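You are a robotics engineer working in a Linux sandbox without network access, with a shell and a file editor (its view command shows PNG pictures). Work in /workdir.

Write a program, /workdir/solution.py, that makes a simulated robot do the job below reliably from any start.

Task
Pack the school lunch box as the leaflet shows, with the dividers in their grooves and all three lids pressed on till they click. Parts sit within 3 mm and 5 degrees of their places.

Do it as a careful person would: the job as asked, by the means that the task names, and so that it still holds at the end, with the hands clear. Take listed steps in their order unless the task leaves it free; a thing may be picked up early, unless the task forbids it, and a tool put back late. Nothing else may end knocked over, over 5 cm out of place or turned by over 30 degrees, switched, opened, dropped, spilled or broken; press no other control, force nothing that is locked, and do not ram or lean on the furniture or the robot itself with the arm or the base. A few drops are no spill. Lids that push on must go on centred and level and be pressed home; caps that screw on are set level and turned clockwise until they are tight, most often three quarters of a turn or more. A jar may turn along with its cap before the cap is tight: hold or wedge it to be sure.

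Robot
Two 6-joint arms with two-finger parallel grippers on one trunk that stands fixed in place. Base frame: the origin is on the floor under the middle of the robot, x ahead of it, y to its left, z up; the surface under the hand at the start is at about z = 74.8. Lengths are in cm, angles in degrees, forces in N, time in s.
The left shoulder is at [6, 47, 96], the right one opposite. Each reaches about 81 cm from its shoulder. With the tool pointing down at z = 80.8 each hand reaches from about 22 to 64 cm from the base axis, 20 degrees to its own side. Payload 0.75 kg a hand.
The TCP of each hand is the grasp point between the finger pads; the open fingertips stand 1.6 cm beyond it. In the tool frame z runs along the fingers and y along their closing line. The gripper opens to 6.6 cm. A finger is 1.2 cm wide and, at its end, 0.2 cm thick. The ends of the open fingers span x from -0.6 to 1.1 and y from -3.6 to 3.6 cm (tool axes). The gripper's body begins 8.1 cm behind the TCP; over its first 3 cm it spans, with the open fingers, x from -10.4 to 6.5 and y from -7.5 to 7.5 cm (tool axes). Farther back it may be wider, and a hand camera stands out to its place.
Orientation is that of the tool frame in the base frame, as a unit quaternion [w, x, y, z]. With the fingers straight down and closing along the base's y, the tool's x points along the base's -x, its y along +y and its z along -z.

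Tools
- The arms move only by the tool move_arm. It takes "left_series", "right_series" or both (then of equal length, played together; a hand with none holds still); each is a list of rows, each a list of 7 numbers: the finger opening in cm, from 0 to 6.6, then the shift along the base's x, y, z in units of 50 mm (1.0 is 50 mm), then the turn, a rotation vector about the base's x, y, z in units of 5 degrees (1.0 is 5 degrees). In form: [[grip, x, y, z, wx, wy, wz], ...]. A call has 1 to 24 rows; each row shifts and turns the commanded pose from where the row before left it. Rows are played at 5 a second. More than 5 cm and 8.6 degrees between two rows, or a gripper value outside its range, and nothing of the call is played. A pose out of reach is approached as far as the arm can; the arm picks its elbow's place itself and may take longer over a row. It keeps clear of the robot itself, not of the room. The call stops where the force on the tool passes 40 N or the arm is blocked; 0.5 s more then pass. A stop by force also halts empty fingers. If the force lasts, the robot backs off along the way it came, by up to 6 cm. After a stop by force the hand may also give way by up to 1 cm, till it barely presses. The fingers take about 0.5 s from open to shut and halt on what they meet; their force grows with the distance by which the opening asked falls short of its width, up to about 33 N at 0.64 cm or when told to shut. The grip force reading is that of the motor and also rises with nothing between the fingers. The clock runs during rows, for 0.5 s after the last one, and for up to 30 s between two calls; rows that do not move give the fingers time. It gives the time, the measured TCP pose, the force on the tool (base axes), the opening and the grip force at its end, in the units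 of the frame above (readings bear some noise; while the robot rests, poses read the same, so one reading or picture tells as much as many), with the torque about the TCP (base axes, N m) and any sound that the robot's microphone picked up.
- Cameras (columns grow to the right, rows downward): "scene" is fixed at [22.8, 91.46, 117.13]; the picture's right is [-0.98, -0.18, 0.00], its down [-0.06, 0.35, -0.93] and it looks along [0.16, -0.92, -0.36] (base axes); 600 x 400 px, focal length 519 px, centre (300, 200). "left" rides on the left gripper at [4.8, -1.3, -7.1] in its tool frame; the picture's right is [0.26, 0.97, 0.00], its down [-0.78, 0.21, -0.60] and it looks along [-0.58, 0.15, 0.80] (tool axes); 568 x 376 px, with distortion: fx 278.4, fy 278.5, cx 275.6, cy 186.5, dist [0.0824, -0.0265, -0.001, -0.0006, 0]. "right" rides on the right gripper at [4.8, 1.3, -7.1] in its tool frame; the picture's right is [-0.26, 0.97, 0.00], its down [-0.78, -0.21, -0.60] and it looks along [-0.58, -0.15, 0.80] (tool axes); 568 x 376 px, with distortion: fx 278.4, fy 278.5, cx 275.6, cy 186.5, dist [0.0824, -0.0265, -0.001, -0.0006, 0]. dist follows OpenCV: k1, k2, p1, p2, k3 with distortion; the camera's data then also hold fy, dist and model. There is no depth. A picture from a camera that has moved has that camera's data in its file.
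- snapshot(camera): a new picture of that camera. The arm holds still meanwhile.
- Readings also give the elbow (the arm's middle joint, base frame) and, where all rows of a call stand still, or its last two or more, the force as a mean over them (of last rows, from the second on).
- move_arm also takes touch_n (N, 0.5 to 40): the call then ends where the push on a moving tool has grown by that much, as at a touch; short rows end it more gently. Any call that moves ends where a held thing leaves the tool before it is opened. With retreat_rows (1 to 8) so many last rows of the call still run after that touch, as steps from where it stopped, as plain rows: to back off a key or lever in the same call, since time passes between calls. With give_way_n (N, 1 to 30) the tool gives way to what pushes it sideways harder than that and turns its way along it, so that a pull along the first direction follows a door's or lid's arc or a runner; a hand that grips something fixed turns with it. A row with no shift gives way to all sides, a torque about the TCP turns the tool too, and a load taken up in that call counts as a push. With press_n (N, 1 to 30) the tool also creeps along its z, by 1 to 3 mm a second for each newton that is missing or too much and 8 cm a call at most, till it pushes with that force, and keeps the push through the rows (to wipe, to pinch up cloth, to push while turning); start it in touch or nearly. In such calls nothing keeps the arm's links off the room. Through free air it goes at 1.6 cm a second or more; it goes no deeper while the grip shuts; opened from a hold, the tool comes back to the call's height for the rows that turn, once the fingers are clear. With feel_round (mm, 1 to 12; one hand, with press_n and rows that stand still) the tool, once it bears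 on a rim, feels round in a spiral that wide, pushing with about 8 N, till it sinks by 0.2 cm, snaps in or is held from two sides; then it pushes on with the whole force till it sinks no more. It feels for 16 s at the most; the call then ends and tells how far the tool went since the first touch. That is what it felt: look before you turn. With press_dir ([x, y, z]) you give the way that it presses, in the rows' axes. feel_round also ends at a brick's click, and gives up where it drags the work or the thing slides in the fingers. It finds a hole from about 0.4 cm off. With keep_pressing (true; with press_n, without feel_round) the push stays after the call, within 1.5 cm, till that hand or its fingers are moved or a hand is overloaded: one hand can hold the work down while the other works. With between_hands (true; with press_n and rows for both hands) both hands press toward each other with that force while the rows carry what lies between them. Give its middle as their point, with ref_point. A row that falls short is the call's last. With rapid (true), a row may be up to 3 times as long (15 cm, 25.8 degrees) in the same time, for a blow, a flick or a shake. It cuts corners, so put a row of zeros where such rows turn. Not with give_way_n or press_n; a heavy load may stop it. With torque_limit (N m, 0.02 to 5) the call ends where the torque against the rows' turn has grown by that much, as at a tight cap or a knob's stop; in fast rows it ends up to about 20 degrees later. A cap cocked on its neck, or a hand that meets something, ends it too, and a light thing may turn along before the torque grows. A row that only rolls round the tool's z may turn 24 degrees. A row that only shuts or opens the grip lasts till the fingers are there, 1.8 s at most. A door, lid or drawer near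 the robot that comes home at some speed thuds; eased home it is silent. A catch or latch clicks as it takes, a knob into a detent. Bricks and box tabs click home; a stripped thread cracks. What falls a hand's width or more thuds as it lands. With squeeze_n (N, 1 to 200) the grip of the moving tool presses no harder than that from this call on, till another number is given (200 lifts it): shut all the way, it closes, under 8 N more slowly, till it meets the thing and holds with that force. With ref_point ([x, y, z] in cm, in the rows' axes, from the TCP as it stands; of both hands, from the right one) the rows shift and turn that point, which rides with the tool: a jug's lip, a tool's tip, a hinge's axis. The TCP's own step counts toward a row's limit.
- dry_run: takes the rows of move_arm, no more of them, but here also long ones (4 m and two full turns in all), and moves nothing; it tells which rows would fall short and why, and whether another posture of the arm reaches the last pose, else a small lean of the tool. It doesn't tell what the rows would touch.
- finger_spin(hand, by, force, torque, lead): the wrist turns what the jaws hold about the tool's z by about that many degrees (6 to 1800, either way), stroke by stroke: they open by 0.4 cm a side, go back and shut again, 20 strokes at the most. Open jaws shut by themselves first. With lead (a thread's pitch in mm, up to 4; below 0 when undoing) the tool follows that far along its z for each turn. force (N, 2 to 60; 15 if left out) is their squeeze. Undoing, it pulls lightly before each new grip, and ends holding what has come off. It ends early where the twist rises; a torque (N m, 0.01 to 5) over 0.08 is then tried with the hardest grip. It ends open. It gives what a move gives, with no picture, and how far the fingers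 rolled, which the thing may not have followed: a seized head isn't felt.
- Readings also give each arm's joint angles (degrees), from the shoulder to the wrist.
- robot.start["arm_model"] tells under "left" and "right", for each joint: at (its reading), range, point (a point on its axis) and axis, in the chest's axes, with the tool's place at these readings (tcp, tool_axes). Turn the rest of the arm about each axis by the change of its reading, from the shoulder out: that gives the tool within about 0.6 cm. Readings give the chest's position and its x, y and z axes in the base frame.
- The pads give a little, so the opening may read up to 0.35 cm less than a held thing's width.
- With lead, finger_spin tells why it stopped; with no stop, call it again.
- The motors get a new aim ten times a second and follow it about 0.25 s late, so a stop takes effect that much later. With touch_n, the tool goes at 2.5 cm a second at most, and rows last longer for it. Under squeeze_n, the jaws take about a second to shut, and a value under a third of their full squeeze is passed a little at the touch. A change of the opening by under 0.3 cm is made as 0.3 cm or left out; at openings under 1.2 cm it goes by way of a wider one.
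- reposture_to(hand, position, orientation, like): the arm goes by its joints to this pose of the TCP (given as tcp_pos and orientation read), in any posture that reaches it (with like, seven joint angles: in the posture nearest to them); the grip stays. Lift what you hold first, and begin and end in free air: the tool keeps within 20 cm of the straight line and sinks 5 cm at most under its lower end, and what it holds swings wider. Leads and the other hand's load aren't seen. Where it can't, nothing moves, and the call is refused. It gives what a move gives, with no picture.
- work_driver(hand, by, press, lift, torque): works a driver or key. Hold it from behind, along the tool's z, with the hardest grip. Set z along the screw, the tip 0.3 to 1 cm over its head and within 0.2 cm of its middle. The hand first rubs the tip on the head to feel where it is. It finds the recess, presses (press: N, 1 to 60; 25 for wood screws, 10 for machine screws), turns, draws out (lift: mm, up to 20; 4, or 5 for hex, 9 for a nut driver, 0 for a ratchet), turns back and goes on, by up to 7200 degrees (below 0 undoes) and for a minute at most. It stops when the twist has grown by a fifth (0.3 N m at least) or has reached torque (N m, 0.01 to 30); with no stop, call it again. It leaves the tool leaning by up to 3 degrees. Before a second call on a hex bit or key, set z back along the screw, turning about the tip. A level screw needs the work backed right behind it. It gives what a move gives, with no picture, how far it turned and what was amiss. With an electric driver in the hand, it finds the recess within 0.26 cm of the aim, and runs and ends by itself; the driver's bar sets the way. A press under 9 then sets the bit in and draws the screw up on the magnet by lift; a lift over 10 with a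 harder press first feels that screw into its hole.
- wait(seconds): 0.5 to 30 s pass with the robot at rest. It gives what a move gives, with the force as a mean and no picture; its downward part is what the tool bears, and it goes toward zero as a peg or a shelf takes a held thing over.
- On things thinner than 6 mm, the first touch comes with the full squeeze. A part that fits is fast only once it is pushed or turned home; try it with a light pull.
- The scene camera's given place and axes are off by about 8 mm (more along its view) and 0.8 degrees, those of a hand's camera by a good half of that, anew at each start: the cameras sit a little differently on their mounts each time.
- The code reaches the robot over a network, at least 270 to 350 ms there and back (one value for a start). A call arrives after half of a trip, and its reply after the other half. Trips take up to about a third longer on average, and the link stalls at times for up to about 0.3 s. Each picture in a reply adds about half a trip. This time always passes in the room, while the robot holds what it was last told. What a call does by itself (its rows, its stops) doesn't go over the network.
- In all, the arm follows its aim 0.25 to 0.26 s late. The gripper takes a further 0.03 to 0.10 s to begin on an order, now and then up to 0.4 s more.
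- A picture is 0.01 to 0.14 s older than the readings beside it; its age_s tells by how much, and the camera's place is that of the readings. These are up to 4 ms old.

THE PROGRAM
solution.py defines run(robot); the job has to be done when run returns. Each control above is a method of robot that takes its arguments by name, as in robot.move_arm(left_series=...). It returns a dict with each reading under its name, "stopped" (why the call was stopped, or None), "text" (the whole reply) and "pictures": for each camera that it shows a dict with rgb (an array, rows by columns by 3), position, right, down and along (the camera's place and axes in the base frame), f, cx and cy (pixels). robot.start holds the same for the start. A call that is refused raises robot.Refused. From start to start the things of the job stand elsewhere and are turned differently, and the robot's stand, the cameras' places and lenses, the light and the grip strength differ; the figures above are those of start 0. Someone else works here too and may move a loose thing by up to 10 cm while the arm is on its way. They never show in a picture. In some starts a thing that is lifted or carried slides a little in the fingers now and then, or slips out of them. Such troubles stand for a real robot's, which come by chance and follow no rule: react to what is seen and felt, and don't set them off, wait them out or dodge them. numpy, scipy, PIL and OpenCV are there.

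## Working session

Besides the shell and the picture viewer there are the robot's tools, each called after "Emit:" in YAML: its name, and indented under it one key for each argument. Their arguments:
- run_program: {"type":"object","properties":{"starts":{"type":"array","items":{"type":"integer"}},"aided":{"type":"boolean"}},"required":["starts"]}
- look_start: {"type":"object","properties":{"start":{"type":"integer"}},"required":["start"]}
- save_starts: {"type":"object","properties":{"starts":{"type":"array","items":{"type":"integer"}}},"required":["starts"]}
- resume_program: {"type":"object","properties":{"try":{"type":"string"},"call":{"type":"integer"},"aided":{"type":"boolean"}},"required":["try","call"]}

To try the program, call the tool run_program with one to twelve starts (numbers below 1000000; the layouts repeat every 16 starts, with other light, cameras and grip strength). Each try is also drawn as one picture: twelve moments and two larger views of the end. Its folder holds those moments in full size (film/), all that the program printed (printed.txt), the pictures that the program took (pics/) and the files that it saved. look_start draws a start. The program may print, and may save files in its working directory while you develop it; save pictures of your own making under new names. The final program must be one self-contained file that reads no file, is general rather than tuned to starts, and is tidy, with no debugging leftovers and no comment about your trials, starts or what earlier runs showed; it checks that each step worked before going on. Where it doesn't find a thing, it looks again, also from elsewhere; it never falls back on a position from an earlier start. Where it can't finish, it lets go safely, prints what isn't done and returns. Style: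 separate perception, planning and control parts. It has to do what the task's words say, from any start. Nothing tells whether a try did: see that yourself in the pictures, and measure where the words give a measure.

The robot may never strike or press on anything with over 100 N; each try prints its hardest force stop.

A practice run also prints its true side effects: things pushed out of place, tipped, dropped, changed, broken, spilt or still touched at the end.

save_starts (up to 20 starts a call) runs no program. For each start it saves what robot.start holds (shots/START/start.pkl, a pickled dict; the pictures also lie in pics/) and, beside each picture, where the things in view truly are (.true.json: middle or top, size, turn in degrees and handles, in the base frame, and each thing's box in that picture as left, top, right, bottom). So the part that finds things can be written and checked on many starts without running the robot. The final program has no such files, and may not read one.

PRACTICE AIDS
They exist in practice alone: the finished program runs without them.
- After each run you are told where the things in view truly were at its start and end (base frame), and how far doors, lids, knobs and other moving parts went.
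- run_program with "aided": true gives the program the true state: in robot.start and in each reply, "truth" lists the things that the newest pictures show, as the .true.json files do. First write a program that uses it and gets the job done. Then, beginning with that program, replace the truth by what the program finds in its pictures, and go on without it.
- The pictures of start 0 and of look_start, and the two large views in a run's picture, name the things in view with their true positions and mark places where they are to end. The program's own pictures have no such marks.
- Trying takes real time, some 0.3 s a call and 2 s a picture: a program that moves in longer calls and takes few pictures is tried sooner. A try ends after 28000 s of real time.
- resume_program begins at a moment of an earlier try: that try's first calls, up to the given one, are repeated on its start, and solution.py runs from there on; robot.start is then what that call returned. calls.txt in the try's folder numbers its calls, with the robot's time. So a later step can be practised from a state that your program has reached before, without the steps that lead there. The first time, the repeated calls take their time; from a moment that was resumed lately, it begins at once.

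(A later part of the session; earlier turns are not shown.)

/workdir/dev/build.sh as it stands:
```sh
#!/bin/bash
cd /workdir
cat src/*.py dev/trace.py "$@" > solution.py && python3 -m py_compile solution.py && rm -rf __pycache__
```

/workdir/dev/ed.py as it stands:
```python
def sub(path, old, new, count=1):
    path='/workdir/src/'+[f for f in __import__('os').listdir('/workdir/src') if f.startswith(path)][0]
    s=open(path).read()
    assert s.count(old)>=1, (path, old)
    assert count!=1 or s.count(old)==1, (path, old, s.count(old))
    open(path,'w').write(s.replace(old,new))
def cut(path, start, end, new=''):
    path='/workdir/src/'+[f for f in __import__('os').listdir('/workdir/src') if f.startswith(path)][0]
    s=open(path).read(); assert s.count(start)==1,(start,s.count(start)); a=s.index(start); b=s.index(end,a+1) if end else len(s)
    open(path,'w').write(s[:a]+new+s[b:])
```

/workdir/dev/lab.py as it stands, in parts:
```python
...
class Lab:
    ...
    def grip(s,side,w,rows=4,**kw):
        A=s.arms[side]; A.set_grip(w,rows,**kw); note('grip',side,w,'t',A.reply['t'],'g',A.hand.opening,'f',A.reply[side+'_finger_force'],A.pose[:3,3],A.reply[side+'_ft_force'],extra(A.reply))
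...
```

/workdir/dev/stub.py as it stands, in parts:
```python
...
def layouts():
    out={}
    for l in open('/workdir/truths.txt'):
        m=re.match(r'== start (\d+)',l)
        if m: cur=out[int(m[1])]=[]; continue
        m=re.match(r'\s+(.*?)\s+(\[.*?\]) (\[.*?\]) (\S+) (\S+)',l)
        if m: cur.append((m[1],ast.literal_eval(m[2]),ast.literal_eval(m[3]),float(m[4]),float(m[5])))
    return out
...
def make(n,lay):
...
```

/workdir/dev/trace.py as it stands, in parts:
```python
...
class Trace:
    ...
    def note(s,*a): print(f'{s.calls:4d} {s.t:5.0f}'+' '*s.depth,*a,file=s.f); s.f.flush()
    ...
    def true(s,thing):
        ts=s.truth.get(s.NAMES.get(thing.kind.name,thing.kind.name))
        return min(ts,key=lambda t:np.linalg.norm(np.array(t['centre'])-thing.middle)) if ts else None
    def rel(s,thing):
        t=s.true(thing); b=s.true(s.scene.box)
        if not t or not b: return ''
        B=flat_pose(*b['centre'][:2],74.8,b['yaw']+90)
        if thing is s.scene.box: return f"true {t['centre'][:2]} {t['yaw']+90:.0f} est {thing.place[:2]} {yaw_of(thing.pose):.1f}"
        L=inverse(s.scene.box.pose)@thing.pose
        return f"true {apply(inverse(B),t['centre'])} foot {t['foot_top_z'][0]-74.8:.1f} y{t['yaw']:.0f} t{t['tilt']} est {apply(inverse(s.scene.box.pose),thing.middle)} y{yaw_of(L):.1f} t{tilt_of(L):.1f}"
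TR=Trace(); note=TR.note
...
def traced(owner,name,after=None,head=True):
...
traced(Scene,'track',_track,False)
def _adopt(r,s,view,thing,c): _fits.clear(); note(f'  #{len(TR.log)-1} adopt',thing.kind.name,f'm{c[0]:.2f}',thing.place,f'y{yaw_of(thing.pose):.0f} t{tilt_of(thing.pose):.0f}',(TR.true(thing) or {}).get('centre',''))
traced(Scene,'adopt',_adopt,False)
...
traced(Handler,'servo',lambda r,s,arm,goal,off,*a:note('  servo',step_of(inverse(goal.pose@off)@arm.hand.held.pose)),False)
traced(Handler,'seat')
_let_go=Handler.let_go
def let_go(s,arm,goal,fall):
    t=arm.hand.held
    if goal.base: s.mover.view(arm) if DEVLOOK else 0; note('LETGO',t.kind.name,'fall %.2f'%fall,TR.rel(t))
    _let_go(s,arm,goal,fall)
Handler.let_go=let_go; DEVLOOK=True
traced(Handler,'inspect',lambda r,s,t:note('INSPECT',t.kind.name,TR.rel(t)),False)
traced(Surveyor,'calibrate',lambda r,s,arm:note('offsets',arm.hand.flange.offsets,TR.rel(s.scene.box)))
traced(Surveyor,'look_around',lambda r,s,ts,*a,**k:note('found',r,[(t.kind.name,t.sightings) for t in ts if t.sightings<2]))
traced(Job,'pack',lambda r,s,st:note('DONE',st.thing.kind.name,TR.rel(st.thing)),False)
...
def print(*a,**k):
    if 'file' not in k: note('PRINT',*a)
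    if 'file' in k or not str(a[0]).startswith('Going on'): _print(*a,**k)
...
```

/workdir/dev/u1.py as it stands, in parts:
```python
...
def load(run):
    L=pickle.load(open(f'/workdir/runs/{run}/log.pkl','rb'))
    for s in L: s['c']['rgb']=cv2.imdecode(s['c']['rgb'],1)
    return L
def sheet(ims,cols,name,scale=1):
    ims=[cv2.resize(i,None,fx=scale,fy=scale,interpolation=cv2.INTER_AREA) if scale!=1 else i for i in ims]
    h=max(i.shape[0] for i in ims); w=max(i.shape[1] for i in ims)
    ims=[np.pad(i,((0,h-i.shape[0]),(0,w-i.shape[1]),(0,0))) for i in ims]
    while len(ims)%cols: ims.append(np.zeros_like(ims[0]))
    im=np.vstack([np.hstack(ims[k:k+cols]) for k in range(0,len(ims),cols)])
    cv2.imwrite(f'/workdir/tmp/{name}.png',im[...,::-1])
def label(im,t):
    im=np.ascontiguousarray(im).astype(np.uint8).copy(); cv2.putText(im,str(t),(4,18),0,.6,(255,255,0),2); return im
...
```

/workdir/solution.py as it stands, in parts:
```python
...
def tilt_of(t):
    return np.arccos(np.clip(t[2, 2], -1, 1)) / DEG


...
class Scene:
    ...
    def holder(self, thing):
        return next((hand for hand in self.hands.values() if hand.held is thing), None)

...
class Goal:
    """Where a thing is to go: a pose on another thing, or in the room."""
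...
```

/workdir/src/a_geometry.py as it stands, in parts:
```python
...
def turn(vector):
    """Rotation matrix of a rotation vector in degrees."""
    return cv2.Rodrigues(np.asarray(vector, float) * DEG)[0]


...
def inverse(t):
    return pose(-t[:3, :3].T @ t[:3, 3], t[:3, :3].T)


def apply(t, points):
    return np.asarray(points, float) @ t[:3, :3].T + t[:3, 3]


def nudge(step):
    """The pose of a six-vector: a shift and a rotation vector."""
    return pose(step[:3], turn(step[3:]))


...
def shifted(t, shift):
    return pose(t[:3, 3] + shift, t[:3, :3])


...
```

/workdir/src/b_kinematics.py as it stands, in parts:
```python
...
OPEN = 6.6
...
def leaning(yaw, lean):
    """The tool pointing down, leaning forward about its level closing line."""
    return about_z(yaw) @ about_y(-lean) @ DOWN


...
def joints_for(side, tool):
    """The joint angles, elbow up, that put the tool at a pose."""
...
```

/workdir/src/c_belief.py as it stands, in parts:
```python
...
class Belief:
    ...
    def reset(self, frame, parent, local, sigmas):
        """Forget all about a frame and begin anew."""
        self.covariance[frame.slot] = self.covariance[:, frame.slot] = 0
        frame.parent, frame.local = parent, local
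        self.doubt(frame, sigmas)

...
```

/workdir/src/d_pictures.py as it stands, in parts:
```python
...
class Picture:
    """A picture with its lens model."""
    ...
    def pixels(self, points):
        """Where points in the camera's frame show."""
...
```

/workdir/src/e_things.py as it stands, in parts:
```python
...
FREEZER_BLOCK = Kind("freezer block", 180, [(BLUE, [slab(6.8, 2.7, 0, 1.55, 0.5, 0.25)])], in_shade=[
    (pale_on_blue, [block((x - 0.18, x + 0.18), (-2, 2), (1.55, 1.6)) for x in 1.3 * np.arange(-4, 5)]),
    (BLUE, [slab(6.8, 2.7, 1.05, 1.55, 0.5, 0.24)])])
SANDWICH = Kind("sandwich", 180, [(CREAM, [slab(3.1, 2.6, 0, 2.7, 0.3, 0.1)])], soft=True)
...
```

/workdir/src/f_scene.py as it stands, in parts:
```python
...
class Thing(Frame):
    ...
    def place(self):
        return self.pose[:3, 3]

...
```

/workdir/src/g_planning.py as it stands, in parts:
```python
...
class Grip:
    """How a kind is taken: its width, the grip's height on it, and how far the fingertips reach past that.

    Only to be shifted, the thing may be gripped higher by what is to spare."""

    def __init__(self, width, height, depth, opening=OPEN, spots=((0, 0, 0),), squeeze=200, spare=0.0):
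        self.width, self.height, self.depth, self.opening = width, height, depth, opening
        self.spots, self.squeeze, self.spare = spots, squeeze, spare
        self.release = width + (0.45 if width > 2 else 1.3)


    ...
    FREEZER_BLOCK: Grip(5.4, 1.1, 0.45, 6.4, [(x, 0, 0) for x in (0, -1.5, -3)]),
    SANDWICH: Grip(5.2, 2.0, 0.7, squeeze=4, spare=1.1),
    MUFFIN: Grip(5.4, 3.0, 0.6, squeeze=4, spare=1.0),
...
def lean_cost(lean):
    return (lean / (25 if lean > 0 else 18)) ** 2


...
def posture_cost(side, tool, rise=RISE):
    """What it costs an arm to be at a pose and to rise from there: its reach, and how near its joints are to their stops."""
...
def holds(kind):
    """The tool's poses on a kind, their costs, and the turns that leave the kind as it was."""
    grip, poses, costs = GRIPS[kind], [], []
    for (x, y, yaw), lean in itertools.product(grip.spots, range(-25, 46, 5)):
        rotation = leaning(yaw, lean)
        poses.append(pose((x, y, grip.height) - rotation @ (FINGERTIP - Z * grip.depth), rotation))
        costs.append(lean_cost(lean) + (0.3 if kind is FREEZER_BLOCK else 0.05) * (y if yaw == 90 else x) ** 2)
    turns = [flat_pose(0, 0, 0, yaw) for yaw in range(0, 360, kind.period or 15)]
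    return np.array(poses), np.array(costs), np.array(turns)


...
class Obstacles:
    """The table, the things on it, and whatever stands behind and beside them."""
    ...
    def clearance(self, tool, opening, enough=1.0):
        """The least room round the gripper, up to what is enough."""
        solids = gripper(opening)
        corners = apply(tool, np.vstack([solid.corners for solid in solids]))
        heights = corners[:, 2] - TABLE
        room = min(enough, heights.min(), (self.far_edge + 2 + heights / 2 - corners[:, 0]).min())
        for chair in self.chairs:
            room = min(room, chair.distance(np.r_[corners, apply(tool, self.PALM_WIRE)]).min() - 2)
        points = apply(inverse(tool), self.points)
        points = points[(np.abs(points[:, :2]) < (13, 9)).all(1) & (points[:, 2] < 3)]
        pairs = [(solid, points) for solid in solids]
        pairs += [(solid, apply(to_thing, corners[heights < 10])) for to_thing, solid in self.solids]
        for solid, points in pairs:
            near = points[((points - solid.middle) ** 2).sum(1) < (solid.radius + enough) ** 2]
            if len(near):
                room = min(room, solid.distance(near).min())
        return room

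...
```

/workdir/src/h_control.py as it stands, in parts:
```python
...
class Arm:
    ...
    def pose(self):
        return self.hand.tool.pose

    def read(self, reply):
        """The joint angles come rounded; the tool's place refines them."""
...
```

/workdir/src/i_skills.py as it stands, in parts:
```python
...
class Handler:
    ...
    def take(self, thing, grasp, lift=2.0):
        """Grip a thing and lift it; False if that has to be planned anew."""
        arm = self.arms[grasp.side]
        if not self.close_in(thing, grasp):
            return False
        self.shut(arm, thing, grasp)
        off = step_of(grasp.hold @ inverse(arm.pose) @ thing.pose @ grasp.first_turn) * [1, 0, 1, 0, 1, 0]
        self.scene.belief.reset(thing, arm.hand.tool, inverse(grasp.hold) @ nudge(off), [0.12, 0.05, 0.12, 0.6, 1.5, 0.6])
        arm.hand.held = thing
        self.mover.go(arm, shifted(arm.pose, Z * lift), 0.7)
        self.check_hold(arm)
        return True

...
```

```bash
cd /workdir && cat > tmp/q.py <<'E'
exec(open('/workdir/dev/stub.py').read().split("if __name__")[0])
lay=layouts()[3]
for t in lay: print(t)
job,log=make(3,lay); sc=job.scene
th=[t for t in sc.parts if t.kind is SANDWICH and t.place[1]<-38][0]; print(th.pose)
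tools,costs,turns=holds(SANDWICH); ob=Obstacles(sc,[th])
for k,tu in enumerate(turns):
    for tool,c,lean in zip(tools,costs,range(-25,46,5)):
        T=th.pose@tu@tool; print(k,lean,np.round(joints_for('right',T)),np.round(joints_for('right',shifted(T,Z*7))),'%.1f %.2f'%(posture_cost('right',T),ob.clearance(T,6.6)))
E
python3 tmp/q.py | cut -c1-150
```

```text
('chocolate muffin', [33.5, -23.6, 78.3], [5.4, 5.4, 4.7], -140.0, 0.0)
('freezer block', [57.5, -20.4, 76.8], [5.4, 13.6, 1.6], 0.0, 0.0)
('long divider', [34.1, 39.1, 78.0], [0.8, 14.9, 4.1], -2.0, 0.0)
('long divider', [38.4, 39.0, 78.0], [0.8, 14.9, 4.1], -2.0, 0.0)
('lunch box lid', [50.7, 33.7, 78.5], [22.3, 16.3, 5.0], -92.0, 0.0)
('purple pot lid', [57.5, -36.0, 76.6], [5.7, 5.7, 1.2], -90.0, 0.0)
('purple snack pot', [31.1, 2.3, 77.3], [5.5, 5.5, 5.0], -95.0, 0.0)
('sandwich quarter', [31.4, -41.3, 76.9], [5.2, 6.2, 2.8], -99.0, 18.0)
('sandwich quarter', [35.2, -15.7, 77.4], [5.2, 6.2, 2.8], -90.0, 0.0)
('satsuma', [41.6, -21.9, 78.0], [5.4, 5.4, 4.1], -90.0, 0.0)
('short divider', [33.5, 24.9, 78.0], [0.3, 6.6, 4.1], -2.0, 0.0)
('short divider', [37.8, 24.8, 78.0], [0.3, 6.6, 4.1], -2.0, 0.0)
('teal lunch box', [46.2, 3.8, 77.1], [22.4, 16.4, 4.6], -90.0, 0.0)
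('white draining boa', [45.5, 33.8, 76.0], [27.0, 29.0, 2.4], -92.0, 0.0)
('yellow pot lid', [49.0, -36.0, 76.6], [5.7, 5.7, 1.2], -90.0, 0.0)
('yellow snack pot', [49.0, -26.2, 78.5], [5.5, 5.5, 5.0], -90.0, 0.0)
[[  0.99   0.16   0.    31.4 ]
 [ -0.15   0.96  -0.25 -41.3 ]
 [ -0.04   0.25   0.97  75.56]
 [  0.     0.     0.     1.  ]]
0 -25 [ -2.  25. 122.  19.  60.  -9.] [ -2.  15. 121.  17.  72.  -5.] 0.0 -3.70
0 -20 [ -1.  22. 126.  20.  55. -10.] [ -1.  11. 124.  18.  67.  -5.] 0.0 -3.57
0 -15 [ -1.  19. 129.  21.  49. -11.] [ -1.   8. 127.  18.  62.  -5.] 0.0 -3.43
0 -10 [ -1.  17. 133.  23.  43. -12.] [ -1.   4. 131.  19.  57.  -5.] 0.0 -3.27
0 -5 [ -1.  14. 137.  26.  37. -14.] [ -1.   1. 134.  20.  52.  -6.] 0.0 -3.09
0 0 [ -0.  11. 141.  29.  31. -17.] [ -0.  -2. 138.  20.  46.  -6.] 0.6 -2.89
0 5 [  0.   9. 144.  34.  25. -21.] [  0.  -5. 141.  21.  41.  -6.] 2.0 -2.74
0 10 [  1.   8. 148.  43.  19. -29.] [  1.  -8. 145.  23.  35.  -6.] inf -2.57
0 15 [  2.   6. 152.  61.  13. -45.] [  2. -11. 148.  24.  29.  -6.] inf -2.39
0 20 [  4.   6. 155. 100.   9. -83.] [  4. -13. 152.  26.  22.  -7.] inf -2.10
0 25 [   6.    6.  158.  145.   12. -126.] [  6. -15. 155.  28.  15.  -8.] inf -0.84
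0 30 [   8.    7.  161.  167.   20. -146.] [  8. -16. 159.  33.   8. -11.] inf 0.46
0 35 [  10.   10.  164.  178.   29. -154.] [  10.  -17.  162.  133.    1. -109.] inf 1.00
0 40 [  14.   13.  166. -175.   40. -157.] [  14.  -16.  165. -159.    9. -174.] inf 1.00
0 45 [  18.   19.  168. -169.   52. -157.] [  18.  -14.  168. -154.   19. -175.] inf 1.00
1 -25 [  7.   6. 160. 151.  14.  48.] [  7. -16. 157.  28.  14. 173.] inf 1.00
1 -20 [  5.   6. 157. 110.  10.  87.] [  5. -14. 154.  26.  21. 174.] inf 1.00
1 -15 [  3.   6. 153.  66.  12. 130.] [  3. -12. 150.  24.  28. 174.] inf 1.00
1 -10 [  2.   7. 150.  45.  18. 149.] [  2.  -9. 147.  23.  34. 174.] inf 0.73
1 -5 [  1.   8. 146.  35.  24. 158.] [  1.  -7. 143.  22.  40. 174.] inf -0.03
1 0 [ -0.  10. 143.  30.  31. 163.] [ -0.  -4. 140.  21.  46. 174.] inf -0.74
1 5 [ -1.  13. 139.  26.  37. 166.] [ -1.  -0. 136.  20.  51. 174.] inf -1.41
1 10 [ -1.  15. 135.  24.  43. 168.] [ -1.   3. 133.  19.  57. 175.] inf -1.54
1 15 [ -1.  18. 131.  22.  49. 169.] [ -1.   6. 129.  18.  62. 175.] inf -1.85
1 20 [ -1.  21. 127.  20.  54. 170.] [ -1.   9. 126.  18.  67. 175.] inf -2.14
1 25 [ -2.  24. 124.  19.  60. 171.] [ -2.  13. 122.  17.  72. 175.] inf -2.41
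1 30 [ -2.  27. 120.  18.  66. 171.] [ -2.  16. 119.  17.  77. 175.] inf -2.67
1 35 [ -1.  30. 116.  17.  71. 172.] [ -1.  20. 116.  16.  82. 175.] inf -2.92
1 40 [ -1.  34. 112.  16.  76. 172.] [ -1.  23. 112.  16.  86. 175.] inf -3.38
1 45 [ -1.  37. 109.  16.  81. 173.] [ -1.  27. 109.  16.  91. 175.] inf -3.94
```

```bash
cd /workdir && cat > tmp/q.py <<'E'
exec(open('/workdir/dev/u1.py').read())
ims=[]
for run in ['016_start35','016_start42']:
    L=load(run)
    S=[s for s in L[:45] if s['mats'][1][:3,3].any()]
    for sign,m in ((-1,1),(1,0)):
        best=sorted(S,key=lambda s:-sign*apply(s['cam'],Z*25)[1])
        for s in best[:1]+best[2:3]:
            p=Picture(s['c']); im=s['c']['rgb'].copy(); M=s['mats'][m]
            inner=19.5
            for a,b in [((-8,inner,0),(30,inner,0)),((-8,inner,0),(-8,inner+7,27)),((-8,inner+7,27),(30,inner+7,27)),((-14.5,13.5,1.2),(14.5,13.5,1.2))]:
                P=apply(inverse(s['cam'])@M,np.linspace(a,b,60)*[1,sign,1]); P=P[P[:,2]>3]
                for x in p.pixels(P):
                    if abs(x).max()<2000: cv2.circle(im,tuple(np.round(x).astype(int).tolist()),1,(255,0,0),-1)
            ims.append(label(im,f"{run[-2:]} {np.round(s['cam'][:3,3])}"))
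sheet(ims,2,'a',.85)
E
python3 tmp/q.py
```

```text
(no output)
```

View /workdir/tmp/a.png

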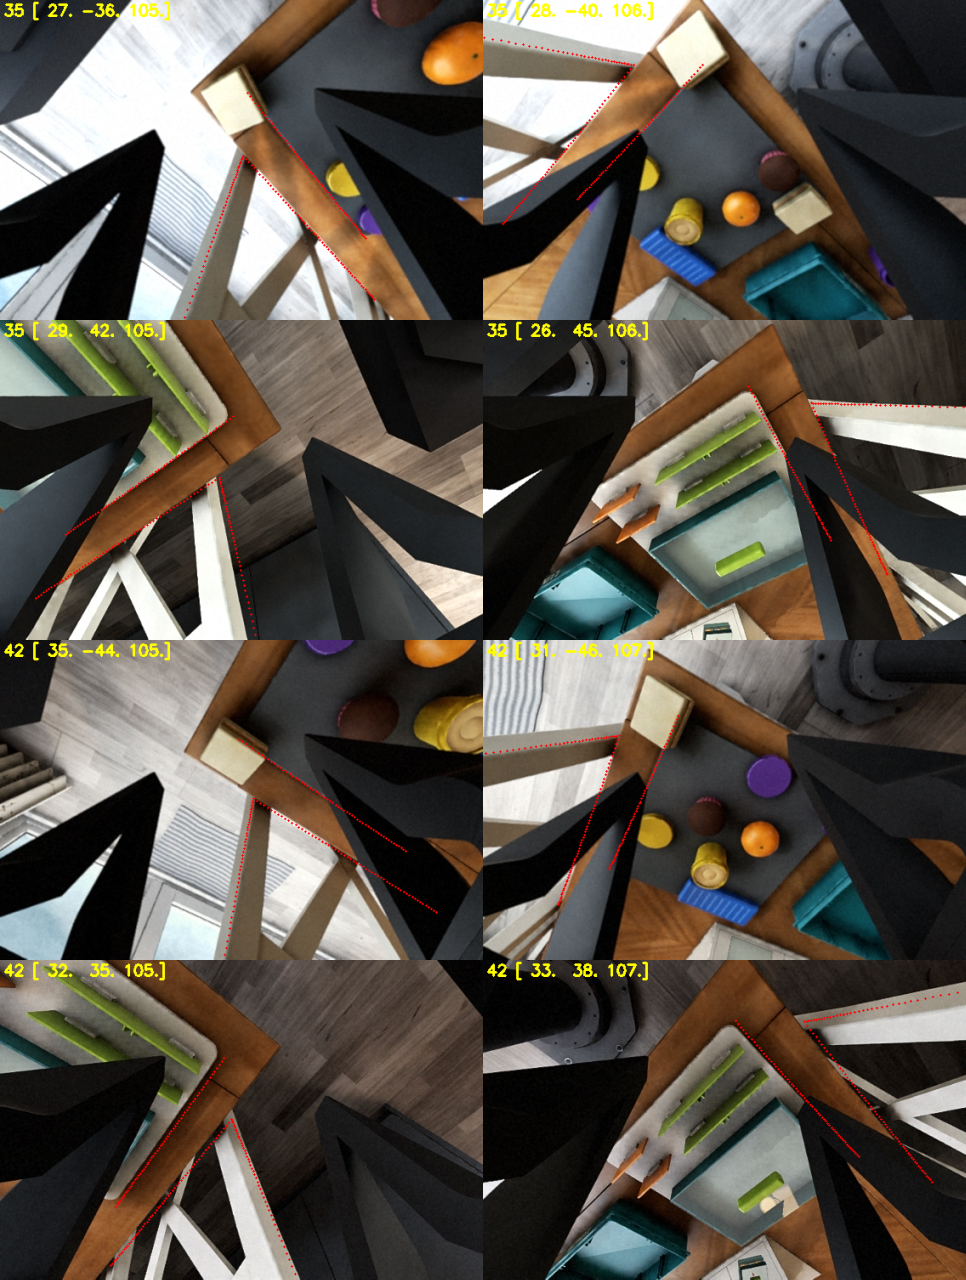

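```bash
cd /workdir && cat > tmp/e.py <<'E'
import sys; sys.path.insert(0,'/workdir/dev')
from ed import *
sub('g_','''    for (x, y, yaw), lean in itertools.product(grip.spots, range(-25, 46, 5)):
        rotation = leaning(yaw, lean)
''','''    for (x, y, yaw), lean, askew in itertools.product(grip.spots, range(-25, 46, 5), grip.askew):
        rotation = turn(X * askew) @ leaning(yaw, lean)
''')
sub('g_','''        costs.append(lean_cost(lean) + (0.3 if kind is FREEZER_BLOCK else 0.05) * (y if yaw == 90 else x) ** 2)
''','''        off_centre = (0.3 if kind is FREEZER_BLOCK else 0.05) * (y if yaw == 90 else x) ** 2
        costs.append(lean_cost(lean) + off_centre + abs(askew))
''')
sub('g_','''    Only to be shifted, the thing may be gripped higher by what is to spare."""

    def __init__(self, width, height, depth, opening=OPEN, spots=((0, 0, 0),), squeeze=200, spare=0.0):
        self.width, self.height, self.depth, self.opening = width, height, depth, opening
        self.spots, self.squeeze, self.spare = spots, squeeze, spare
''','''    Only to be shifted, the thing may be gripped higher by what is to spare.
    Where there is no other way, the fingers may come at its sides askew by some angles."""

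    def __init__(self, width, height, depth, opening=OPEN, spots=((0, 0, 0),), squeeze=200, spare=0.0, askew=(0,)):
        self.width, self.height, self.depth, self.opening = width, height, depth, opening
        self.spots, self.squeeze, self.spare, self.askew = spots, squeeze, spare, askew
''')
sub('g_','squeeze=4, spare=1.1),','squeeze=4, spare=1.1, askew=(0, 7, -7, 12, -12)),')
sub('g_','apply(tool, self.PALM_WIRE)]).min() - 2)','apply(tool, self.PALM_WIRE)]).min() - 1.2)')
sub('i_','''        self.scene.belief.reset(thing, arm.hand.tool, inverse(grasp.hold) @ nudge(off), [0.12, 0.05, 0.12, 0.6, 1.5, 0.6])
''','''        askew = abs(grasp.hold[2, 1])
        self.scene.belief.reset(thing, arm.hand.tool, inverse(grasp.hold) @ nudge(off),
                                [0.12, 0.05 + 1.5 * askew, 0.12, 0.6 + 40 * askew, 1.5, 0.6])
''')
E
python3 tmp/e.py; python3 dev/stub.py 3 10 8 7 > tmp/o1 2>&1 & python3 dev/stub.py 15 9 11 12 > tmp/o2 2>&1; wait; cat tmp/o1 tmp/o2 | cut -c1-400
```

```text
3 17s P pot:r0/l15->ASIDE[ 48.5 -17. ] | DRAG[35.5 -0.2] l0/l5 | long d:l1/l5 | long d:l3/l25 | short d:l0/l5 | short d:l3/l30 | freezer block:r12/l25 | sw:r6/l10 | sw:r15/l-0 | P pot:r3/l35 | Y pot:r1/l25 | P pot lid:r3/l30 | Y pot lid:r2/l25 | muffin:r0/l5 | satsuma:r2/l-0 | box lid:l1/l20
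10 15s sw:r1/l-10->ASIDE[ 54.5 -27. ] | DRAG[40.5 -2.2] r2/l-10 | long d:l2/l20 | long d:l6/l35 | short d:l1/l15 | short d:l5/l40 | freezer block:r14/l25 | sw:r4/l20 | sw:r3/l-15 | P pot:r3/l35 | Y pot:r1/l25 | P pot lid:r4/l35 | Y pot lid:r2/l25 | muffin:r1/l5 | satsuma:r2/l-0 | box lid:l3/l35
8 14s P pot:r0/l10->ASIDE[ 48.5 -17. ] | DRAG[35.5 -0.2] l0/l5 | long d:l1/l5 | long d:l4/l25 | short d:l0/l5 | short d:l3/l30 | freezer block:r12/l25 | sw:r6/l10 | sw:r5/l-25 | P pot:r3/l35 | Y pot:r1/l25 | P pot lid:r3/l30 | Y pot lid:r2/l25 | muffin:r0/l5 | satsuma:r2/l-0 | box lid:l1/l20
7 13s sw:r0/l-0->ASIDE[ 38.5 -17. ] | DRAG[35.5 -0.2] l0/l5 | long d:l1/l5 | long d:l4/l25 | short d:l0/l5 | short d:l3/l30 | freezer block:r11/l25 | sw:r3/l20 | sw:r4/l-25 | P pot:r3/l35 | Y pot:r1/l25 | P pot lid:r3/l30 | Y pot lid:r2/l25 | muffin:r0/l5 | satsuma:r2/l-0 | box lid:l1/l20
15 26s satsuma:r0/l-0->ASIDE[ 44.5 -26. ] | P pot:r0/l5->ASIDE[ 47.5 -46. ] | DRAG[35.5 -2.2] r1/l-5 | long d:l1/l10 | long d:l5/l30 | short d:l0/l5 | short d:l3/l35 | freezer block:r10/l15 | sw:r2/l10 | sw:r6/l40 | P pot:r2/l30 | Y pot:r1/l20 | P pot lid:r2/l30 | Y pot lid:r2/l20 | muffin:r0/l5 | satsuma:r2/l-0 | box lid:l2/l25
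9 21s DRAG[36.5 -0.2] r1/l-5 | long d:l1/l10 | long d:l4/l-20 | short d:l0/l5 | short d:l3/l30 | freezer block:r11/l15 | sw:r3/l20 | sw:r2/l-0 | P pot:r4/l30 | Y pot:r2/l25 | P pot lid:r3/l35 | Y pot lid:r2/l25 | muffin:r1/l5 | satsuma:r2/l-0 | box lid:l1/l20
11 13s satsuma:r0/l-0->ASIDE[ 45.5 -25. ] | DRAG[40.5 -2.2] l2/l20 | long d:l2/l20 | long d:l6/l35 | short d:l1/l15 | short d:l5/l40 | freezer block:r14/l25 | sw:r4/l15 | sw:r3/l-10 | P pot:r3/l35 | Y pot:r2/l25 | P pot lid:r4/l35 | Y pot lid:r2/l25 | muffin:r1/l5 | satsuma:r2/l-0 | box lid:l3/l30
12 8s sw:r1/l25->ASIDE[ 45.5 -12. ] | DRAG[45.5 12.8] l2/l20 | long d:l1/l-0 | long d:l1/l10 | short d:l0/l-0 | short d:l2/l20 | Y pot:r1/l25->ASIDE[40.5 -4. ] | P pot:r3/l35->ASIDE[48.5 -4. ] | SLIDE[ 62.87 -19.82] | Y pot:l2/l30->ASIDE[59.5 21. ] | P pot:l4/l40->ASIDE[59.5 12. ] | freezer block:r3/l35->ASIDE[44.5 -4. ] | freezer block:l16/l30 | sw:r1/l15->ASIDE[40.5 -4. ] | sw:l4/l30 | sw:r2/l-1
```

```bash
cd /workdir && python3 - <<'E'
s=open('dev/trace.py').read()
s=s.replace("f'm{c[0]:.2f}'","f'm{max(x[0] for x in c):.2f}'")
s=s.replace("""traced(Surveyor,'look_around',lambda r,s,ts,*a,**k:note('found',r,[(t.kind.name,t.sightings) for t in ts if t.sightings<2]))""",
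"""def _census(ts):
    out=[]; b=TR.true(TR.scene.box)
    for t in ts:
        x=TR.true(t) if t.sightings else None
        if not x or not b: out.append((t.kind.name,t.sightings)); continue
        e=t.middle-x['centre']-np.r_[TR.scene.box.place[:2]-b['centre'][:2],0]
        if t.sightings<3 or np.linalg.norm(e[:2])>1.1 or abs(e[2])>.4 or abs(tilt_of(t.pose)-x['tilt'])>5: out.append((t.kind.name,t.sightings,str(e),round(tilt_of(t.pose)),x['tilt']))
    note('found',len(TR.log),out)
traced(Surveyor,'look_for',lambda r,s,ts,*a,**k:_census(ts))
traced(Surveyor,'begin',lambda r,s:_census(s.scene.parts),False)""")
s=s.replace("traced(Handler,'seat')","""traced(Handler,'seat')
_ends=Goal.ends
def ends(s,d):
    r=_ends(s,d)
    if TR.scene.holder(d): note('  ends',r.ravel(),TR.rel(d))
    return r
Goal.ends=ends""")
open('dev/trace.py','w').write(s)
E
cat > dev/sum.sh <<'E'
#!/bin/bash
# summary of a batch
for d in /workdir/runs/$1_*; do echo "== ${d##*/} $(grep END $d/notes.txt | cut -c1-60)"; grep -E "PRINT|found|REPLY|Traceback|Error|anchor" $d/notes.txt | grep -v "heard: snap" | cut -c1-${2:-170} | awk '{k=$0; $1="";$2=""; if(c[$0]++<2) print k}' | head -${3:-14}; done
E
chmod +x dev/sum.sh; bash dev/build.sh; python3 - <<'E'
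import re
s=open('/workdir/solution.py').read(); exec(compile(s,'s','exec')); print('ok')
E
```

```text
ok
```

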